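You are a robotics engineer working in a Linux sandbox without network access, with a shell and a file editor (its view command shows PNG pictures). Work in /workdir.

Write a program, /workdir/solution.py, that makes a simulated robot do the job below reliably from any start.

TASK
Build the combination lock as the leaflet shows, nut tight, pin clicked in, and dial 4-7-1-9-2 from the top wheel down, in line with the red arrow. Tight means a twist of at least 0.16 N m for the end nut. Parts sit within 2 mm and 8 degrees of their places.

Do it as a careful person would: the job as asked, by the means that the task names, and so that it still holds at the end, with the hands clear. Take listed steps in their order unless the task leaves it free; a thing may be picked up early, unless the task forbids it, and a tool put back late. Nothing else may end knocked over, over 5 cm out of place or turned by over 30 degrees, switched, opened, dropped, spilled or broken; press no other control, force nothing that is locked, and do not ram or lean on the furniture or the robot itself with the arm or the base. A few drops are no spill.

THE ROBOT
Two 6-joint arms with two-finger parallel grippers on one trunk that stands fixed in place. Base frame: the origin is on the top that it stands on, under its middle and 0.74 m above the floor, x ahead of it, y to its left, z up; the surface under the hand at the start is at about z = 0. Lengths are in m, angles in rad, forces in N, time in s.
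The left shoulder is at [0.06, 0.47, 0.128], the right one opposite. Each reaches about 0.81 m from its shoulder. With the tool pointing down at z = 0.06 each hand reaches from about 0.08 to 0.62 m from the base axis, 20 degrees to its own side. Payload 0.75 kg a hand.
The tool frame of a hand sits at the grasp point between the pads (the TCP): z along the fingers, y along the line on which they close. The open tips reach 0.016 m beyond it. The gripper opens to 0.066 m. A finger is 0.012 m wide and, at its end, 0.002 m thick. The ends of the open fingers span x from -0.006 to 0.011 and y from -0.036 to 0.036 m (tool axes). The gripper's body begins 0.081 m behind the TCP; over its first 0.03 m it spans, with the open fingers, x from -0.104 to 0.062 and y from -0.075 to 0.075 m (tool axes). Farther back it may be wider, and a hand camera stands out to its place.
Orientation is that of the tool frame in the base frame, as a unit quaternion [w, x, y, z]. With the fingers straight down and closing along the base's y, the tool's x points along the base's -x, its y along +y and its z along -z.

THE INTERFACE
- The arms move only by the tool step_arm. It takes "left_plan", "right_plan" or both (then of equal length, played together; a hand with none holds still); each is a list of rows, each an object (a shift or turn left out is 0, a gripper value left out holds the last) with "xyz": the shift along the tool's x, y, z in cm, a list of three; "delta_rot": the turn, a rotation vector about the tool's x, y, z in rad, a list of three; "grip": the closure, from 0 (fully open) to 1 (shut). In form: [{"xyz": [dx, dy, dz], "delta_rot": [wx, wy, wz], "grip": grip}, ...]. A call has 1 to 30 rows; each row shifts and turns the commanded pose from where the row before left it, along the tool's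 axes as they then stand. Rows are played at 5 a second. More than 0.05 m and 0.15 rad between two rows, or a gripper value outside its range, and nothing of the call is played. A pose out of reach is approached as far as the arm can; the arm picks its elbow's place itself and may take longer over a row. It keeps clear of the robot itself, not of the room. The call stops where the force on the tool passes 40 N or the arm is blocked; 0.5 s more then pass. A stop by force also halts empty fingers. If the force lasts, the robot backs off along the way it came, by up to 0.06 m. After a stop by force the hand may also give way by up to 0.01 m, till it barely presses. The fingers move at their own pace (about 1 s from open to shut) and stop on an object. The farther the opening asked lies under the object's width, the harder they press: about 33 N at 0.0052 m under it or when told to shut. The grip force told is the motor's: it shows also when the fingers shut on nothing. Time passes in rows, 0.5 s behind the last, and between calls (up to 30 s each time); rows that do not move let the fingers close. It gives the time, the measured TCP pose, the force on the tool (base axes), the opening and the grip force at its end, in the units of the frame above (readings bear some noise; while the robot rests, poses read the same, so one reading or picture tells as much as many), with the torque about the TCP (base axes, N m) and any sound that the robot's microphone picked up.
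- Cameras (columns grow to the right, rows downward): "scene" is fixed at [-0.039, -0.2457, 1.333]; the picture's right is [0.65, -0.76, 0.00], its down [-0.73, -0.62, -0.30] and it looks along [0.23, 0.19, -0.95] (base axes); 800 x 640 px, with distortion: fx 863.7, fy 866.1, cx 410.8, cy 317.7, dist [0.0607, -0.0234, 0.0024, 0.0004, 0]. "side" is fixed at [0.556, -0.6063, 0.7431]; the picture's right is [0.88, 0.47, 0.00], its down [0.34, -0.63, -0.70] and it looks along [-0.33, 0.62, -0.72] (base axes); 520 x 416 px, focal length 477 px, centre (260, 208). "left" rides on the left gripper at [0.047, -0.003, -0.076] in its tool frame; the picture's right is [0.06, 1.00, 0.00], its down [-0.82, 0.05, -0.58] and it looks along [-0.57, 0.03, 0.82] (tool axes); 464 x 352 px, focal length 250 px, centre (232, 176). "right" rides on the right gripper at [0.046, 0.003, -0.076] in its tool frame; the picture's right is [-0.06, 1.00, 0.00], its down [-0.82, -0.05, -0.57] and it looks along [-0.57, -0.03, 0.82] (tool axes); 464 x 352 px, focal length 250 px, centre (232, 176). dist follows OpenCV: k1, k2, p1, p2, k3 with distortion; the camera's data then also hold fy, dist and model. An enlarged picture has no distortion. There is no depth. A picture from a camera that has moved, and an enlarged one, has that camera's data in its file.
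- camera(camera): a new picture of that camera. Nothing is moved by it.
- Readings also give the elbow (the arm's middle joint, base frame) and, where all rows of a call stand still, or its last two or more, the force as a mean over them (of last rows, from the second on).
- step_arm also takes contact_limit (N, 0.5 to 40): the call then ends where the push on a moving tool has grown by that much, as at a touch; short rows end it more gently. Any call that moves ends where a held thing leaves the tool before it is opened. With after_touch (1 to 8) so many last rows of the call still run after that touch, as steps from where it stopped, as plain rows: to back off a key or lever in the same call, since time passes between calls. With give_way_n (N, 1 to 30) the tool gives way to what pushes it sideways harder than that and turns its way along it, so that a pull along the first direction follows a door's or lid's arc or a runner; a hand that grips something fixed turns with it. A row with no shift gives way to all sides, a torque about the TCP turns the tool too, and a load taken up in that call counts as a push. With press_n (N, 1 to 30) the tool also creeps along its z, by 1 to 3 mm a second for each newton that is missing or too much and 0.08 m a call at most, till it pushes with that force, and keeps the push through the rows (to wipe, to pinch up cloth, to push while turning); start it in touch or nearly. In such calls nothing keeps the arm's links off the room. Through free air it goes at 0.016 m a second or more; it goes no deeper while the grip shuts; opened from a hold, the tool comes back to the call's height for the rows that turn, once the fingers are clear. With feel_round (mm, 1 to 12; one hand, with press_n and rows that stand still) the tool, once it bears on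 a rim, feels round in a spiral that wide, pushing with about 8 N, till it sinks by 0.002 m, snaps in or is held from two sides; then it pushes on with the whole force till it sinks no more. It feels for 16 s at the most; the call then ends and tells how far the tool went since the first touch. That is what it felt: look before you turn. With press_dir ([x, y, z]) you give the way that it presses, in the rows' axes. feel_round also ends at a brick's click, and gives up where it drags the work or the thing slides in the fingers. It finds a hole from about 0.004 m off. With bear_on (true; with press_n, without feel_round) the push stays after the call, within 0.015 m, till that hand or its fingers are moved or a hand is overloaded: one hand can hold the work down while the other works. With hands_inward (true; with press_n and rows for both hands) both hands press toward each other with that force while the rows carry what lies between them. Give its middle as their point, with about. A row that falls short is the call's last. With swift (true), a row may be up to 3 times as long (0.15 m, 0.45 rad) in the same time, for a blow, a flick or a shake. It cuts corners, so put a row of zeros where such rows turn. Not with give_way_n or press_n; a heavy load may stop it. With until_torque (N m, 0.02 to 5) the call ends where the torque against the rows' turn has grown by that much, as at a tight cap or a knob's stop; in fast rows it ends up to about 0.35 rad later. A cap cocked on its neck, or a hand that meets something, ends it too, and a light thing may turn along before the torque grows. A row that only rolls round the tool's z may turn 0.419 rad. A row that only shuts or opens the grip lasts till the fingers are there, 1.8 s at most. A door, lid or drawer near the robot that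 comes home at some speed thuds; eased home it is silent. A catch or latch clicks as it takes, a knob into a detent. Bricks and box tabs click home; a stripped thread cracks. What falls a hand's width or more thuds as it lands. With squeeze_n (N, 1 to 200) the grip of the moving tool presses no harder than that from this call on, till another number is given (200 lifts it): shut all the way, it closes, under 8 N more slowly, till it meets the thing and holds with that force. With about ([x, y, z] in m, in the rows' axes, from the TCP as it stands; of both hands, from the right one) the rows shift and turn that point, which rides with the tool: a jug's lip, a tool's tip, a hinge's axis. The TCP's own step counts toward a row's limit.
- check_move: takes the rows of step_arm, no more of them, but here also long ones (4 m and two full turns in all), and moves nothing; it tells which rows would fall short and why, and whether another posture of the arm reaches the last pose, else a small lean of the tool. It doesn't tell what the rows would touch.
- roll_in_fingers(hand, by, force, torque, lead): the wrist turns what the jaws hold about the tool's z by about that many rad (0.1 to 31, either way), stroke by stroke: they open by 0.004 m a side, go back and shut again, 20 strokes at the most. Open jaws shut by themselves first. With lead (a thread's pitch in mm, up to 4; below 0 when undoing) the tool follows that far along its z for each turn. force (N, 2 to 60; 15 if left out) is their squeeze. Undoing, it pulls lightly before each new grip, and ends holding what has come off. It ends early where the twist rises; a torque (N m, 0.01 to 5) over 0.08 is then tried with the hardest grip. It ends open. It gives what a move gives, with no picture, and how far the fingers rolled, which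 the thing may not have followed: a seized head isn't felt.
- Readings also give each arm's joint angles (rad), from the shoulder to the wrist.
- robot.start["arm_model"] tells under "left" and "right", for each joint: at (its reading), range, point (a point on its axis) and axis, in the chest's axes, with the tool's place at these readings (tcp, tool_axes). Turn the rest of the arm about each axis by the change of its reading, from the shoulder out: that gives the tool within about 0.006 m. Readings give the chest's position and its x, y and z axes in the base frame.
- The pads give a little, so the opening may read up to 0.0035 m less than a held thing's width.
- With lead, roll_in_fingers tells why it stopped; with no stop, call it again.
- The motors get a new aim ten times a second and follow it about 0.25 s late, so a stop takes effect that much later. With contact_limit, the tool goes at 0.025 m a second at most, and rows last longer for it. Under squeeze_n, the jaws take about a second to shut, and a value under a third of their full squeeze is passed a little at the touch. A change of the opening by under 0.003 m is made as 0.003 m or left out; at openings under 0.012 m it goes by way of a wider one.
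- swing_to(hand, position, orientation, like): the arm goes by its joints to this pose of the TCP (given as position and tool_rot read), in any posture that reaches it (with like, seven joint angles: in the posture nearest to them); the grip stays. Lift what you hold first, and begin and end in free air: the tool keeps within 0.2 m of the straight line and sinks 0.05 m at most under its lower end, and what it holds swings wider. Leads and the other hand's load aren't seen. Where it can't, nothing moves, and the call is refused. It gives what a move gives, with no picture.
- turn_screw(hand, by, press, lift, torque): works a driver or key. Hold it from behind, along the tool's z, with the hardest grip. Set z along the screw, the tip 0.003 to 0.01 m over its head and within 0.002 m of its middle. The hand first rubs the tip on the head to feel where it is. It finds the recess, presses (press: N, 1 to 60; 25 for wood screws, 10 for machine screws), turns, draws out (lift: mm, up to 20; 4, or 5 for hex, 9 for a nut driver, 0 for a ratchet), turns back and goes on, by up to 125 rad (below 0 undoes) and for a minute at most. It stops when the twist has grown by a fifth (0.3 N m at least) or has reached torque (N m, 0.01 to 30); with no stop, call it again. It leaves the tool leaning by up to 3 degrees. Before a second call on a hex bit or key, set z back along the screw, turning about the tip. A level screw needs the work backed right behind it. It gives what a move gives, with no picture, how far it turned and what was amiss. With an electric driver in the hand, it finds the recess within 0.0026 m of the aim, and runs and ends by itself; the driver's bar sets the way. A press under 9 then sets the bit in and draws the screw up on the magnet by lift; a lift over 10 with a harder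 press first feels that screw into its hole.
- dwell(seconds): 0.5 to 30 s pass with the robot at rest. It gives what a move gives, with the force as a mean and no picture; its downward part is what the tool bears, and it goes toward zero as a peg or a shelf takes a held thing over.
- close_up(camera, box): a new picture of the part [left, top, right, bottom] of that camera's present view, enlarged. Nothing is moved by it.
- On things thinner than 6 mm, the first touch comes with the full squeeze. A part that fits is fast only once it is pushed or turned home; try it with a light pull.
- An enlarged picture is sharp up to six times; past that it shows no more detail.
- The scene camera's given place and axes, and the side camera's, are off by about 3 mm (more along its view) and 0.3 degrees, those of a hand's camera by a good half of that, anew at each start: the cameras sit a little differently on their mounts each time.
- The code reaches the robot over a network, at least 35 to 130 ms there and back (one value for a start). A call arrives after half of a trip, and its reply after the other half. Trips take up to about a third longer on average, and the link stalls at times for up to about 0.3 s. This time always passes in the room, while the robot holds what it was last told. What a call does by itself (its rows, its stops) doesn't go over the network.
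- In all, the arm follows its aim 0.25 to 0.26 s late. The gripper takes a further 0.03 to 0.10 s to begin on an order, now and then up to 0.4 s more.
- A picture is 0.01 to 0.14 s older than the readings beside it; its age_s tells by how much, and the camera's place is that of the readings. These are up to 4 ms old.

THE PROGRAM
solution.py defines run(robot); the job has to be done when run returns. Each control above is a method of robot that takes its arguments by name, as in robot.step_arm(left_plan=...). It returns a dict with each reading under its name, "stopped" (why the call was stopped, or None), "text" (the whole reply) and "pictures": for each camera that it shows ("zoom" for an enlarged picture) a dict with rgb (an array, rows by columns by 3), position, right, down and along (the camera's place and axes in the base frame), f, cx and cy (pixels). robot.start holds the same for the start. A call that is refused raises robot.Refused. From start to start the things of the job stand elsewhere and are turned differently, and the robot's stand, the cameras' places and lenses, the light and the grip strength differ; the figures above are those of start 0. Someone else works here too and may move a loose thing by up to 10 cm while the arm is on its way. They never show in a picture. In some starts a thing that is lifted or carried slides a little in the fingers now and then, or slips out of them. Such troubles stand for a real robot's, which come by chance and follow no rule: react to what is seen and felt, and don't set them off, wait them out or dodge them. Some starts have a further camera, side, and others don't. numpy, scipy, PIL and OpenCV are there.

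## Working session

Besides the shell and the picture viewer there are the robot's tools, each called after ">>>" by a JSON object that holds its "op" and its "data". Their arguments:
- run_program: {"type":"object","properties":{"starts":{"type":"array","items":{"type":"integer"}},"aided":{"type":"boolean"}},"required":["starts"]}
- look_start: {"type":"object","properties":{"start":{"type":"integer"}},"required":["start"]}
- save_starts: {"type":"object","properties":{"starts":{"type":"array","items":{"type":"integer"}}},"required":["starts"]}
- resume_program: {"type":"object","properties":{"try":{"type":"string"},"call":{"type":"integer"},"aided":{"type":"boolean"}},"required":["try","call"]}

Start 0 reads:
time: 0.0
left_position: [0.3374, 0.1048, 0.2395]
left_tool_rot: [-0.007, 0.004, 1.0, 0.009]
left_contact_force: [-0.8, 0.1, 0.3]
left_wrist_torque: [0.01, 0.0, 0.01]
left_finger_gap: 0.0659
left_grasp_force: 0.1
left_joint angles: [0.922, 0.387, 0.0, 0.997, 0.0, 1.78, 0.913]
left_elbow: [0.1619, 0.3359, 0.3829]
right_position: [0.2897, -0.2028, 0.2759]
right_tool_rot: [-0.006, -0.004, 1.0, -0.007]
right_contact_force: [1.4, -1.1, -1.0]
right_wrist_torque: [0.02, -0.03, -0.01]
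right_finger_gap: 0.0659
right_grasp_force: 0.0
right_joint angles: [0.86, 0.0, 0.0, 1.412, 0.002, 1.749, 0.853]
right_elbow: [0.0991, -0.425, 0.4281]
chest position: [0.0002, -0.0, 0.128]
chest axes: [[1.0, 0.0004, 0.0], [-0.0004, 1.0, 0.0], [0.0, 0.0, 1.0]]
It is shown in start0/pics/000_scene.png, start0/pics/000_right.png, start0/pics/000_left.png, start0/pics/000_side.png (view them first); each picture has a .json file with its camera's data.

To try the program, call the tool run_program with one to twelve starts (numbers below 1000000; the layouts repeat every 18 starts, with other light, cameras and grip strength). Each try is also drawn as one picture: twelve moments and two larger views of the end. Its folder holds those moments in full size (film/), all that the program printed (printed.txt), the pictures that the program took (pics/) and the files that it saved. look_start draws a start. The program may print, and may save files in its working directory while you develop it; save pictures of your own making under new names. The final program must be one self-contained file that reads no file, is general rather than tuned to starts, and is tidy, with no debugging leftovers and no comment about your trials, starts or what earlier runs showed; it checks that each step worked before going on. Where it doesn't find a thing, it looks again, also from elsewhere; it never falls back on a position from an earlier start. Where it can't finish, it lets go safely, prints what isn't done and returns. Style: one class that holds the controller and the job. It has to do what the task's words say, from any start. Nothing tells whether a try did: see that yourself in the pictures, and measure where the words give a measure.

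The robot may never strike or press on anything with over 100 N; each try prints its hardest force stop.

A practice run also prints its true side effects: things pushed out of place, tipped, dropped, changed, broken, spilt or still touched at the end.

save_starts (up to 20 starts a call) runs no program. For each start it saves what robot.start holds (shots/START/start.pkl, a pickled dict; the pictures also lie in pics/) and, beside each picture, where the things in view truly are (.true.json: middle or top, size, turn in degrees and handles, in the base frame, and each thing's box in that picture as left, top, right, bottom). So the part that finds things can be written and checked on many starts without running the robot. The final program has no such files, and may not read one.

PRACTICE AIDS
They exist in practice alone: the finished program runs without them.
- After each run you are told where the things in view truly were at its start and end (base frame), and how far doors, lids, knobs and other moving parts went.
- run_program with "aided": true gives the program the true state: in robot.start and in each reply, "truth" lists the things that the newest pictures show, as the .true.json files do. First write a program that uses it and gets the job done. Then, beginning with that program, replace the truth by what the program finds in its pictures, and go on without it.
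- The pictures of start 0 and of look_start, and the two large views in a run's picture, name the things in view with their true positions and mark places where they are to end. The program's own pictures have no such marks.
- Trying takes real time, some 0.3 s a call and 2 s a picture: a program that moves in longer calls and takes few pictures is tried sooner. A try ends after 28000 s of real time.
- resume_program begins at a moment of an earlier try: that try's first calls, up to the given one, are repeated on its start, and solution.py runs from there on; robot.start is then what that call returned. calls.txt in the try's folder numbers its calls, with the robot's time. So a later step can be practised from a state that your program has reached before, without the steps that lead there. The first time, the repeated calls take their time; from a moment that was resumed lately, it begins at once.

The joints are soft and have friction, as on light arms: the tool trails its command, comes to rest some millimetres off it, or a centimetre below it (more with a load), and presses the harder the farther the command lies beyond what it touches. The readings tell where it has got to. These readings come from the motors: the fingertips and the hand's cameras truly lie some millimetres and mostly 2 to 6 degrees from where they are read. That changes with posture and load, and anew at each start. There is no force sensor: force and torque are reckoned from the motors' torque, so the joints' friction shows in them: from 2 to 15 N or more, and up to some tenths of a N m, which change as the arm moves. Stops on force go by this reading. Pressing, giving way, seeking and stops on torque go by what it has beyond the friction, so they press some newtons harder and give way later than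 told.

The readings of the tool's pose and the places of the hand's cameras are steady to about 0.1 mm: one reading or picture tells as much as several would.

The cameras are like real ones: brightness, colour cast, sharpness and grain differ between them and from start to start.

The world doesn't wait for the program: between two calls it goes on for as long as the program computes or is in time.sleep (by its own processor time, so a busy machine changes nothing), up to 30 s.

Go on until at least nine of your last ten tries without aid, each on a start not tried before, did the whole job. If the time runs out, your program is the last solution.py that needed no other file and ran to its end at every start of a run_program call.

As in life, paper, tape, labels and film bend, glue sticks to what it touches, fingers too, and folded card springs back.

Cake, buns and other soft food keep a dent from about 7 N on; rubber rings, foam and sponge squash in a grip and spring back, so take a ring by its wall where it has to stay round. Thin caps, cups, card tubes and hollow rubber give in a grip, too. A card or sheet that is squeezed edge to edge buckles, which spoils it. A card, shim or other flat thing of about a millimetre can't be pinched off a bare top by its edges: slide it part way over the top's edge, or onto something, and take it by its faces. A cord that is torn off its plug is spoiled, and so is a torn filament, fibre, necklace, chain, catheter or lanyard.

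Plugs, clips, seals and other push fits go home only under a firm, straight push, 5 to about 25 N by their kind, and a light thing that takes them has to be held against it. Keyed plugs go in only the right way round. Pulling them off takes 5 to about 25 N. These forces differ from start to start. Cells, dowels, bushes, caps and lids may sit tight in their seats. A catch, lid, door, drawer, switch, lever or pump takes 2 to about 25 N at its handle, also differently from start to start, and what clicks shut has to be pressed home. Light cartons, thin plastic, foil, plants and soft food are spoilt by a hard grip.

```bash
cd /workdir; ls -laR . | head -50; for f in start0/pics/*.json; do echo $f; cat $f; echo; done; nproc; free -g; python3 -c "import numpy, scipy, cv2, PIL; print(numpy.__version__, scipy.__version__, cv2.__version__, PIL.__version__)"
```

```text
.:
total 16
drwxr-xr-x  4 agent agent 4096 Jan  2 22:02 .
drwxr-xr-x 22 root  root  4096 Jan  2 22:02 ..
drwxr-xr-x  2 agent agent 4096 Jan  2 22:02 pics
drwxr-xr-x  3 agent agent 4096 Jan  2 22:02 start0

./pics:
total 8
drwxr-xr-x 2 agent agent 4096 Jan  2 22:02 .
drwxr-xr-x 4 agent agent 4096 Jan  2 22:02 ..

./start0:
total 12
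drwxr-xr-x 3 agent agent 4096 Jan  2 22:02 .
drwxr-xr-x 4 agent agent 4096 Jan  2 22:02 ..
drwxr-xr-x 2 agent agent 4096 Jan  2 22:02 pics

./start0/pics:
total 1500
drwxr-xr-x 2 agent agent   4096 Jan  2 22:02 .
drwxr-xr-x 3 agent agent   4096 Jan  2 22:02 ..
-rw-r--r-- 1 agent agent    194 Jan  1  1970 000_left.json
-rw-r--r-- 1 agent agent 255131 Jan  1  1970 000_left.png
-rw-r--r-- 1 agent agent    199 Jan  1  1970 000_right.json
-rw-r--r-- 1 agent agent 248767 Jan  1  1970 000_right.png
-rw-r--r-- 1 agent agent    275 Jan  1  1970 000_scene.json
-rw-r--r-- 1 agent agent 632703 Jan  1  1970 000_scene.png
-rw-r--r-- 1 agent agent    197 Jan  1  1970 000_side.json
-rw-r--r-- 1 agent agent 366283 Jan  1  1970 000_side.png
start0/pics/000_left.json
{"position": [0.2924, 0.1009, 0.3179], "right": [-0.0541, 0.9983, 0.019], "down": [0.8253, 0.034, 0.5637], "along": [0.562, 0.0462, -0.8258], "f": 250.2, "cx": 232.0, "cy": 176.0, "age_s": 0.12}
start0/pics/000_right.json
{"position": [0.2443, -0.1999, 0.352], "right": [0.052, 0.9986, -0.0138], "down": [0.8254, -0.0352, 0.5635], "along": [0.5621, -0.0407, -0.8261], "f": 250.2, "cx": 232.0, "cy": 176.0, "age_s": 0.096}
start0/pics/000_scene.json
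{"position": [-0.039, -0.2457, 1.333], "right": [0.6486, -0.7611, 0.0], "down": [-0.7264, -0.619, -0.2984], "along": [0.2271, 0.1936, -0.9544], "f": 863.7, "cx": 410.8, "cy": 317.7, "fy": 866.1, "dist": [0.0607, -0.0234, 0.0024, 0.0004, 0], "model": "radial", "age_s": 0.112}
start0/pics/000_side.json
{"position": [0.556, -0.6063, 0.7431], "right": [0.8838, 0.4678, 0.0], "down": [0.3352, -0.6332, -0.6976], "along": [-0.3263, 0.6166, -0.7165], "f": 476.8, "cx": 260.0, "cy": 208.0, "age_s": 0.122}
2
               total        used        free      shared  buff/cache   available
Mem:               3           0           3           0           0           3
Swap:              0           0           0
2.3.5 1.16.1 4.12.0 12.3.0
```

View /workdir/start0/pics/000_scene.png

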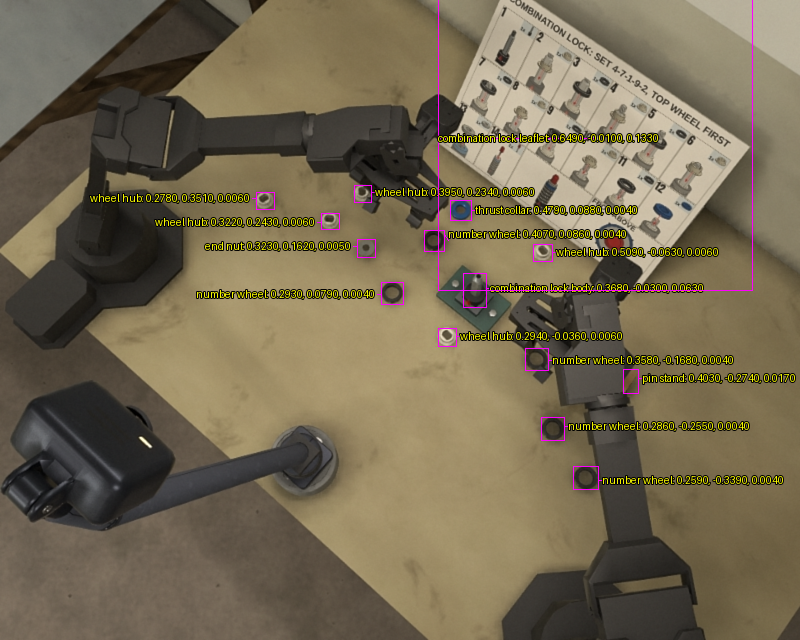

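View /workdir/start0/pics/000_right.png

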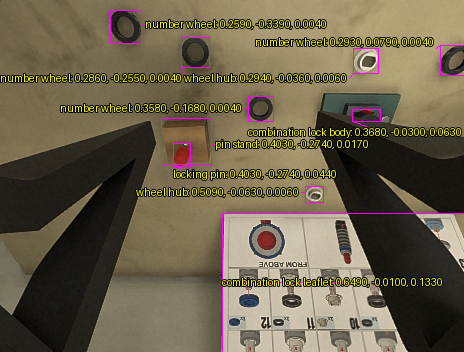

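View /workdir/start0/pics/000_left.png

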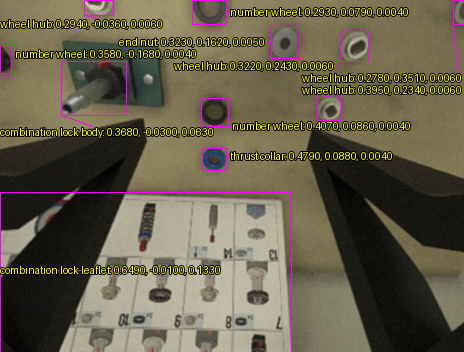

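View /workdir/start0/pics/000_side.png

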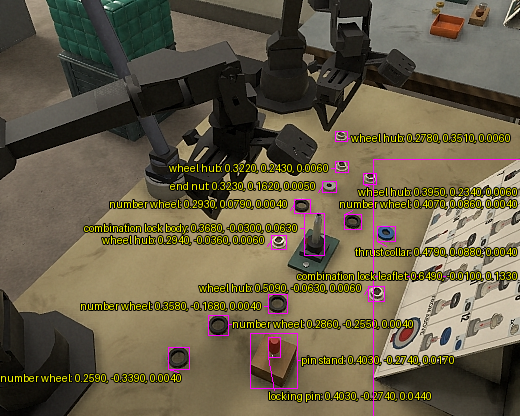

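>>> {"op": "save_starts", "data": {"starts": [0,1,2,3,4,5,6,7,8,9,10,11,12,13,14,15,16,17]}}

```text
shots/0: start.pkl, pics/000_scene.true.json, pics/000_right.true.json, pics/000_left.true.json, pics/000_side.true.json
shots/1: start.pkl, pics/000_scene.true.json, pics/000_right.true.json, pics/000_left.true.json, pics/000_side.true.json
shots/2: start.pkl, pics/000_scene.true.json, pics/000_right.true.json, pics/000_left.true.json, pics/000_side.true.json
shots/3: start.pkl, pics/000_scene.true.json, pics/000_right.true.json, pics/000_left.true.json, pics/000_side.true.json
shots/4: start.pkl, pics/000_scene.true.json, pics/000_right.true.json, pics/000_left.true.json, pics/000_side.true.json
shots/5: start.pkl, pics/000_scene.true.json, pics/000_right.true.json, pics/000_left.true.json, pics/000_side.true.json
shots/6: start.pkl, pics/000_scene.true.json, pics/000_right.true.json, pics/000_left.true.json, pics/000_side.true.json
shots/7: start.pkl, pics/000_scene.true.json, pics/000_right.true.json, pics/000_left.true.json, pics/000_side.true.json
shots/8: start.pkl, pics/000_scene.true.json, pics/000_right.true.json, pics/000_left.true.json, pics/000_side.true.json
shots/9: start.pkl, pics/000_scene.true.json, pics/000_right.true.json, pics/000_left.true.json, pics/000_side.true.json
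shots/10: start.pkl, pics/000_scene.true.json, pics/000_right.true.json, pics/000_left.true.json, pics/000_side.true.json
shots/11: start.pkl, pics/000_scene.true.json, pics/000_right.true.json, pics/000_left.true.json, pics/000_side.true.json
shots/12: start.pkl, pics/000_scene.true.json, pics/000_right.true.json, pics/000_left.true.json, pics/000_side.true.json
shots/13: start.pkl, pics/000_scene.true.json, pics/000_right.true.json, pics/000_left.true.json, pics/000_side.true.json
shots/14: start.pkl, pics/000_scene.true.json, pics/000_right.true.json, pics/000_left.true.json, pics/000_side.true.json
shots/15: start.pkl, pics/000_scene.true.json, pics/000_right.true.json, pics/000_left.true.json, pics/000_side.true.json
shots/16: start.pkl, pics/000_scene.true.json, pics/000_right.true.json, pics/000_left.true.json, pics/000_side.true.json
shots/17: start.pkl, pics/000_scene.true.json, pics/000_right.true.json, pics/000_left.true.json, pics/000_side.true.json
```

```bash
cd /workdir; cat > solution.py <<'EOF'
import numpy as np
from PIL import Image
def run(robot):
    s=robot.start
    print({k:v for k,v in s.items() if k not in('pictures',)})
    print(dir(robot))
    for i,(cam,box) in enumerate([('scene',[430,0,760,290]),('scene',[440,0,600,130]),('scene',[560,50,720,180]),('scene',[620,120,760,240]),('scene',[440,100,600,230]),('scene',[540,170,680,290]),('scene',[420,250,530,350]),('scene',[240,170,400,310]),('side',[270,180,370,280]),('side',[230,310,330,400]),('left',[50,30,180,130]),('left',[250,10,390,130]),('right',[220,210,464,352])]):
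        r=robot.close_up(camera=cam,box=box)
        p=r['pictures']['zoom']
        print(i,r['text'],{k:v for k,v in p.items() if k!='rgb'},p['rgb'].shape)
EOF
```

```text
(no output)
```

>>> {"op": "run_program", "data": {"starts": [0], "aided": true}}

```text
start 0: the program ran to its end; ended at 1 s after 13 calls; force stops 0; side effects: none; picture: runs/002_start0/film.png
truly, at the start (base frame, m): wheel hub middle [0.322, 0.243, 0.006], turned -57.0 degrees; number wheel middle [0.407, 0.086, 0.004], turned -135.0 degrees; wheel hub middle [0.395, 0.234, 0.006], turned 40.0 degrees; number wheel middle [0.293, 0.079, 0.004], turned -29.0 degrees; wheel hub middle [0.278, 0.351, 0.006], turned 167.0 degrees; number wheel middle [0.358, -0.168, 0.004], turned 96.0 degrees; wheel hub middle [0.509, -0.063, 0.006], turned 76.0 degrees; number wheel middle [0.259, -0.339, 0.004], turned -116.0 degrees; wheel hub middle [0.294, -0.036, 0.006], turned -96.0 degrees; number wheel middle [0.286, -0.255, 0.004], turned -62.0 degrees; thrust collar middle [0.479, 0.088, 0.004], turned 59.0 degrees; end nut middle [0.323, 0.162, 0.005], turned 141.0 degrees; locking pin middle [0.403, -0.274, 0.044], turned -86.0 degrees; combination lock body middle [0.368, -0.03, 0.063], turned -90.0 degrees; pin stand middle [0.403, -0.274, 0.017], turned -86.0 degrees; combination lock leaflet middle [0.649, -0.01, 0.133], turned -89.0 degrees
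truly, at the end (base frame, m): wheel hub middle [0.322, 0.243, 0.006], turned -57.0 degrees; number wheel middle [0.407, 0.086, 0.004], turned -135.0 degrees; wheel hub middle [0.395, 0.234, 0.006], turned 40.0 degrees; number wheel middle [0.293, 0.079, 0.004], turned -29.0 degrees; wheel hub middle [0.278, 0.351, 0.006], turned 167.0 degrees; number wheel middle [0.358, -0.168, 0.004], turned 96.0 degrees; wheel hub middle [0.509, -0.063, 0.006], turned 76.0 degrees; number wheel middle [0.259, -0.339, 0.004], turned -116.0 degrees; wheel hub middle [0.294, -0.036, 0.006], turned -96.0 degrees; number wheel middle [0.286, -0.255, 0.004], turned -62.0 degrees; thrust collar middle [0.479, 0.088, 0.004], turned 59.0 degrees; end nut middle [0.323, 0.162, 0.005], turned 141.0 degrees; locking pin middle [0.403, -0.274, 0.044], turned -86.0 degrees; combination lock body middle [0.368, -0.03, 0.063], turned -90.0 degrees; pin stand middle [0.403, -0.274, 0.017], turned -86.0 degrees; combination lock leaflet middle [0.649, -0.01, 0.133], turned -89.0 degrees
84]), 'along': array([ 0.2271,  0.1936, -0.9544]), 'f': 4272.3, 'cx': -138.4, 'cy': 1071.7, 'age_s': 0.112} (640, 800, 3)
5 5.36 times; it has an f, cx and cy of its own {'position': array([-0.039 , -0.2457,  1.333 ]), 'right': array([ 0.6486, -0.7611,  0.    ]), 'down': array([-0.7264, -0.619 , -0.2984]), 'along': array([ 0.2271,  0.1936, -0.9544]), 'f': 4629.0, 'cx': -662.6, 'cy': 788.0, 'age_s': 0.123} (640, 800, 3)
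6 6.42 times; it has an f, cx and cy of its own {'position': array([-0.039 , -0.2457,  1.333 ]), 'right': array([ 0.6486, -0.7611,  0.    ]), 'down': array([-0.7264, -0.619 , -0.2984]), 'along': array([ 0.2271,  0.1936, -0.9544]), 'f': 5543.4, 'cx': -11.9, 'cy': 433.2, 'age_s': 0.123} (640, 800, 3)
7 4.59 times; it has an f, cx and cy of its own {'position': array([-0.039 , -0.2457,  1.333 ]), 'right': array([ 0.6486, -0.7611,  0.    ]), 'down': array([-0.7264, -0.619 , -0.2984]), 'along': array([ 0.2271,  0.1936, -0.9544]), 'f': 3961.9, 'cx': 815.5, 'cy': 675.2, 'age_s': 0.123} (640, 800, 3)
8 4.16 times; it has an f, cx and cy of its own {'position': array([ 0.556 , -0.6063,  0.7431]), 'right': array([0.8838, 0.4678, 0.    ]), 'down': array([ 0.3352, -0.6332, -0.6976]), 'along': array([-0.3263,  0.6166, -0.7165]), 'f': 1983.4, 'cx': 10.4, 'cy': 116.5, 'age_s': 0.1} (416, 520, 3)
9 4.62 times; it has an f, cx and cy of its own {'position': array([ 0.556 , -0.6063,  0.7431]), 'right': array([0.8838, 0.4678, 0.    ]), 'down': array([ 0.3352, -0.6332, -0.6976]), 'along': array([-0.3263,  0.6166, -0.7165]), 'f': 2203.7, 'cx': 167.6, 'cy': -471.5, 'age_s': 0.11} (416, 520, 3)
10 3.52 times; it has an f, cx and cy of its own {'position': array([0.2924, 0.1008, 0.3179]), 'right': array([-0.0537,  0.9983,  0.0191]), 'down': array([0.8252, 0.0337, 0.5638]), 'along': array([ 0.5622,  0.0461, -0.8257]), 'f': 880.5, 'cx': 643.8, 'cy': 513.9, 'age_s': 0.098} (352, 464, 3)
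11 2.93 times; it has an f, cx and cy of its own {'position': array([0.2924, 0.1008, 0.3179]), 'right': array([-0.0537,  0.9983,  0.0191]), 'down': array([0.8252, 0.0337, 0.5638]), 'along': array([ 0.5622,  0.0461, -0.8257]), 'f': 733.8, 'cx': -26.1, 'cy': 486.9, 'age_s': 0.122} (352, 464, 3)
12 1.90 times; it has an f, cx and cy of its own {'position': array([ 0.2443, -0.2001,  0.3519]), 'right': array([ 0.0526,  0.9986, -0.0147]), 'down': array([ 0.8248, -0.0352,  0.5643]), 'along': array([ 0.5629, -0.0418, -0.8255]), 'f': 475.7, 'cx': 22.8, 'cy': 17.3, 'age_s': 0.121} (352, 464, 3)
```

```bash
cd /workdir; ls -R runs/002_start0; head -c 6000 runs/002_start0/printed.txt; cat shots/0/pics/000_scene.true.json
```

```text
runs/002_start0:
calls.txt
film
film.png
pics
printed.txt
solution.py

runs/002_start0/film:
00_0s.png
01_0s.png
02_0s.png
03_0s.png
04_0s.png
05_0s.png
06_1s.png
07_1s.png
08_1s.png
09_1s.png
10_1s.png
11_1s.png

runs/002_start0/pics:
000_left.json
000_left.png
000_right.json
000_right.png
000_scene.json
000_scene.png
000_side.json
000_side.png
001_zoom.json
001_zoom.png
002_zoom.json
002_zoom.png
003_zoom.json
003_zoom.png
004_zoom.json
004_zoom.png
005_zoom.json
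005_zoom.png
006_zoom.json
006_zoom.png
007_zoom.json
007_zoom.png
008_zoom.json
008_zoom.png
009_zoom.json
009_zoom.png
010_zoom.json
010_zoom.png
011_zoom.json
011_zoom.png
012_zoom.json
012_zoom.png
013_zoom.json
013_zoom.png
{'stopped': None, 'text': 'time: 0.0\nleft_position: [0.3374, 0.1048, 0.2395]\nleft_tool_rot: [-0.007, 0.004, 1.0, 0.009]\nleft_contact_force: [-0.8, 0.1, 0.3]\nleft_wrist_torque: [0.01, 0.0, 0.01]\nleft_finger_gap: 0.0659\nleft_grasp_force: 0.1\nleft_joint angles: [0.922, 0.387, 0.0, 0.997, 0.0, 1.78, 0.913]\nleft_elbow: [0.1619, 0.3359, 0.3829]\nright_position: [0.2897, -0.2028, 0.2759]\nright_tool_rot: [-0.006, -0.004, 1.0, -0.007]\nright_contact_force: [1.4, -1.1, -1.0]\nright_wrist_torque: [0.02, -0.03, -0.01]\nright_finger_gap: 0.0659\nright_grasp_force: 0.0\nright_joint angles: [0.86, 0.0, 0.0, 1.412, 0.002, 1.749, 0.853]\nright_elbow: [0.0991, -0.425, 0.4281]\nchest position: [0.0002, -0.0, 0.128]\nchest axes: [[1.0, 0.0004, 0.0], [-0.0004, 1.0, 0.0], [0.0, 0.0, 1.0]]', 'time': 0.0, 'left_position': [0.3374, 0.1048, 0.2395], 'left_tool_rot': [-0.007, 0.004, 1.0, 0.009], 'left_contact_force': [-0.8, 0.1, 0.3], 'left_wrist_torque': [0.01, 0.0, 0.01], 'left_finger_gap': 0.0659, 'left_grasp_force': 0.1, 'left_joint angles': [0.922, 0.387, 0.0, 0.997, 0.0, 1.78, 0.913], 'left_elbow': [0.1619, 0.3359, 0.3829], 'right_position': [0.2897, -0.2028, 0.2759], 'right_tool_rot': [-0.006, -0.004, 1.0, -0.007], 'right_contact_force': [1.4, -1.1, -1.0], 'right_wrist_torque': [0.02, -0.03, -0.01], 'right_finger_gap': 0.0659, 'right_grasp_force': 0.0, 'right_joint angles': [0.86, 0.0, 0.0, 1.412, 0.002, 1.749, 0.853], 'right_elbow': [0.0991, -0.425, 0.4281], 'chest position': [0.0002, -0.0, 0.128], 'chest axes': [[1.0, 0.0004, 0.0], [-0.0004, 1.0, 0.0], [0.0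, 0.0, 1.0]], 'truth': [{'name': 'wheel hub', 'centre': [0.322, 0.243, 0.006], 'size': [0.03, 0.03, 0.011], 'yaw': -57.0, 'tilt': 0, 'foot_top_z': [0.0, 0.011]}, {'name': 'number wheel', 'centre': [0.407, 0.086, 0.004], 'size': [0.034, 0.034, 0.008], 'yaw': -135.0, 'tilt': 0, 'foot_top_z': [0.0, 0.009]}, {'name': 'wheel hub', 'centre': [0.395, 0.234, 0.006], 'size': [0.03, 0.03, 0.011], 'yaw': 40.0, 'tilt': 0, 'foot_top_z': [0.0, 0.011]}, {'name': 'number wheel', 'centre': [0.293, 0.079, 0.004], 'size': [0.034, 0.034, 0.008], 'yaw': -29.0, 'tilt': 0, 'foot_top_z': [0.0, 0.009]}, {'name': 'wheel hub', 'centre': [0.278, 0.351, 0.006], 'size': [0.03, 0.03, 0.011], 'yaw': 167.0, 'tilt': 0, 'foot_top_z': [0.0, 0.011]}, {'name': 'number wheel', 'centre': [0.358, -0.168, 0.004], 'size': [0.034, 0.034, 0.008], 'yaw': 96.0, 'tilt': 0, 'foot_top_z': [0.0, 0.009]}, {'name': 'wheel hub', 'centre': [0.509, -0.063, 0.006], 'size': [0.03, 0.03, 0.011], 'yaw': 76.0, 'tilt': 0, 'foot_top_z': [0.0, 0.011]}, {'name': 'number wheel', 'centre': [0.259, -0.339, 0.004], 'size': [0.034, 0.034, 0.008], 'yaw': -116.0, 'tilt': 0, 'foot_top_z': [0.0, 0.009]}, {'name': 'wheel hub', 'centre': [0.294, -0.036, 0.006], 'size': [0.03, 0.03, 0.011], 'yaw': -96.0, 'tilt': 0, 'foot_top_z': [0.0, 0.011]}, {'name': 'number wheel', 'centre': [0.286, -0.255, 0.004], 'size': [0.034, 0.034, 0.008], 'yaw': -62.0, 'tilt': 0, 'foot_top_z': [0.0, 0.009]}, {'name': 'thrust collar', 'centre': [0.479, 0.088, 0.004], 'size': [0.034, 0.034, 0.008], 'yaw': 59.0, 'tilt': 0, 'foot_top_z': [0.0, 0.008]}, {'name': 'end nut', 'centre': [0.323, 0.162, 0.005], 'size': [0.03, 0.03, 0.01], 'yaw': 141.0, 'tilt': 0, 'foot_top_z': [0.0, 0.01]}, {'name': 'locking pin', 'centre': [0.403, -0.274, 0.044], 'size': [0.018, 0.018, 0.075], 'yaw':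 -86.0, 'tilt': 0, 'foot_top_z': [0.006, 0.081]}, {'name': 'combination lock body', 'centre': [0.368, -0.03, 0.063], 'size': [0.034, 0.037, 0.105], 'yaw': -90.0, 'tilt': 0, 'foot_top_z': [0.01, 0.115]}, {'name': 'pin stand', 'centre': [0.403, -0.274, 0.017], 'size': [0.06, 0.056, 0.034], 'yaw': -86.0, 'tilt': 0, 'foot_top_z': [0.0, 0.034]}, {'name': 'combination lock leaflet', 'centre': [0.649, -0.01, 0.133], 'size': [0.42, 0.193, 0.265], 'yaw': -89.0, 'tilt': 0, 'foot_top_z': [0.0, 0.265]}], 'arm_model': {'left': {'at': [0.92136, 0.38729, 0.0, 0.99623, 0.00035, 1.78058, 0.91351], 'range': [[-3.05433, 3.05433], [-1.81514, 1.22173], [0.0, 0.0], [0.03491, 3.10669], [-3.05433, 3.05433], [-1.8326, 2.19911], [-3.05433, 3.05433]], 'point': [[0.06, 0.47, -0.048], [0.06, 0.47, 0.0], [0.06, 0.47, 0.0], [0.1619, 0.3358, 0.2553], [0.2807, 0.1793, 0.2925], [0.3402, 0.1011, 0.3111], [0.3387, 0.103, 0.2064]], 'axis': [[0.0, 0.0, -1.0], [0.7964, 0.6048, 0.0], [0.0, 0.0, 0.0], [0.7964, 0.6048, 0.0], [-0.5942, 0.7825, -0.186], [0.7964, 0.6047, -0.0003], [0.014, -0.0179, 0.9997]], 'slides': [False, False, False, False, False, False, False], 'tcp': [0.3374, 0.1047, 0.1114], 'tool_axes': [[-0.9999, 0.007, 0.0133], [0.0072, 0.9998, 0.0178], [-0.0132, 0.0179, -0.9998]]}, 'right': {'at': [0.85957, 0.00017, 0.0, 1.4118, 0.00192, 1.74865, 0.85277], 'range': [[-3.05433, 3.05433], [-1.81514, 1.22173], [0.0, 0.0], [0.03491, 3.10669], [-3.05433, 3.05433], [-1.8326, 2.19911], [-3.05433, 3.05433]], 'point': [[0.06, -0.47, -0.048], [0.06, -0.47, 0.0], [0.06, -0.47, 0.0], [0.0989, -0.4248, 0.3], [0.2278, -0.2752, 0.3317], [0.2923, -0.2004, 0.3475], [0.2908, -0.2018, 0.2428]], 'axis': [[0.0, 0.0, 1.0], [-0.7576, 0.6527, 0.0], [0.0, 0.0, 0.0], [-0.7576, 0.6527, 0.0], [0.6445, 0.7481, 0.1582], [-0.7578, 0.6525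, 0.0018], [-0.0138, -0.0132, -0.9998]], 'slides': [False, False, False, False, False, False, False], 'tcp': [0.2896, -0.2031, 0.1478], 'tool_axes': [[-0.9999, -0.0062, 0.0131], [-0.0064, 0.9999, -0.0131], [-0.013, -0.0132, -0.9998]]}}}
['Refused', '__class__', '__copy__', '__deepcopy__', '__delattr__', '__dict__', '__dir__', '__doc__', '__eq__', '__firstlineno__', '__format__', '__ge__', '__getattr__', '__getattribute__', '__getstate__', '__gt__', '__hash__', '__init__', '__init_subclass__', '__le__', '__lt__', '__module__', '__ne__', '__new__', '__reduce__', '__reduce_ex__', '__repr__', '__setattr__', '__sizeof__', '__static_attributes__', '__str__', '__subclasshook__', '__weakref__', '_answer', '_n', 'start']
0 2.23 times; it has an f, cx and cy of its own {'position': array([-0.039 , -0.2457,  1.333 ]{"time_s": 0.0, "things": [{"name": "wheel hub", "centre": [0.322, 0.243, 0.006], "size": [0.03, 0.03, 0.011], "yaw": -57.0, "tilt": 0, "foot_top_z": [0.0, 0.011], "box": [321, 213, 339, 229]}, {"name": "number wheel", "centre": [0.407, 0.086, 0.004], "size": [0.034, 0.034, 0.008], "yaw": -135.0, "tilt": 0, "foot_top_z": [0.0, 0.009], "box": [424, 230, 444, 251]}, {"name": "wheel hub", "centre": [0.395, 0.234, 0.006], "size": [0.03, 0.03, 0.011], "yaw": 40.0, "tilt": 0, "foot_top_z": [0.0, 0.011], "box": [354, 185, 371, 202]}, {"name": "number wheel", "centre": [0.293, 0.079, 0.004], "size": [0.034, 0.034, 0.008], "yaw": -29.0, "tilt": 0, "foot_top_z": [0.0, 0.009], "box": [381, 282, 403, 304]}, {"name": "wheel hub", "centre": [0.278, 0.351, 0.006], "size": [0.03, 0.03, 0.011], "yaw": 167.0, "tilt": 0, "foot_top_z": [0.0, 0.011], "box": [256, 192, 274, 209]}, {"name": "number wheel", "centre": [0.358, -0.168, 0.004], "size": [0.034, 0.034, 0.008], "yaw": 96.0, "tilt": 0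, "foot_top_z": [0.0, 0.009], "box": [525, 348, 548, 370]}, {"name": "wheel hub", "centre": [0.509, -0.063, 0.006], "size": [0.03, 0.03, 0.011], "yaw": 76.0, "tilt": 0, "foot_top_z": [0.0, 0.011], "box": [533, 244, 552, 261]}, {"name": "number wheel", "centre": [0.259, -0.339, 0.004], "size": [0.034, 0.034, 0.008], "yaw": -116.0, "tilt": 0, "foot_top_z": [0.0, 0.009], "box": [573, 466, 598, 489]}, {"name": "wheel hub", "centre": [0.294, -0.036, 0.006], "size": [0.03, 0.03, 0.011], "yaw": -96.0, "tilt": 0, "foot_top_z": [0.0, 0.011], "box": [438, 328, 456, 346]}, {"name": "number wheel", "centre": [0.286, -0.255, 0.004], "size": [0.034, 0.034, 0.008], "yaw": -62.0, "tilt": 0, "foot_top_z": [0.0, 0.009], "box": [541, 417, 564, 440]}, {"name": "thrust collar", "centre": [0.479, 0.088, 0.004], "size": [0.034, 0.034, 0.008], "yaw": 59.0, "tilt": 0, "foot_top_z": [0.0, 0.008], "box": [450, 200, 471, 220]}, {"name": "end nut", "centre": [0.323, 0.162, 0.005], "size": [0.03, 0.03, 0.01], "yaw": 141.0, "tilt": 0, "foot_top_z": [0.0, 0.01], "box": [357, 239, 375, 257]}, {"name": "locking pin", "centre": [0.403, -0.274, 0.044], "size": [0.018, 0.018, 0.075], "yaw": -86.0, "tilt": 0, "foot_top_z": [0.006, 0.081]}, {"name": "combination lock body", "centre": [0.368, -0.03, 0.063], "size": [0.034, 0.037, 0.105], "yaw": -90.0, "tilt": 0, "foot_top_z": [0.01, 0.115], "box": [463, 273, 486, 307]}, {"name": "pin stand", "centre": [0.403, -0.274, 0.017], "size": [0.06, 0.056, 0.034], "yaw": -86.0, "tilt": 0, "foot_top_z": [0.0, 0.034], "box": [623, 369, 638, 393]}, {"name": "combination lock leaflet", "centre": [0.649, -0.01, 0.133], "size": [0.42, 0.193, 0.265], "yaw": -89.0, "tilt": 0, "foot_top_z": [0.0, 0.265], "box": [438, -14, 752, 290]}]}
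```

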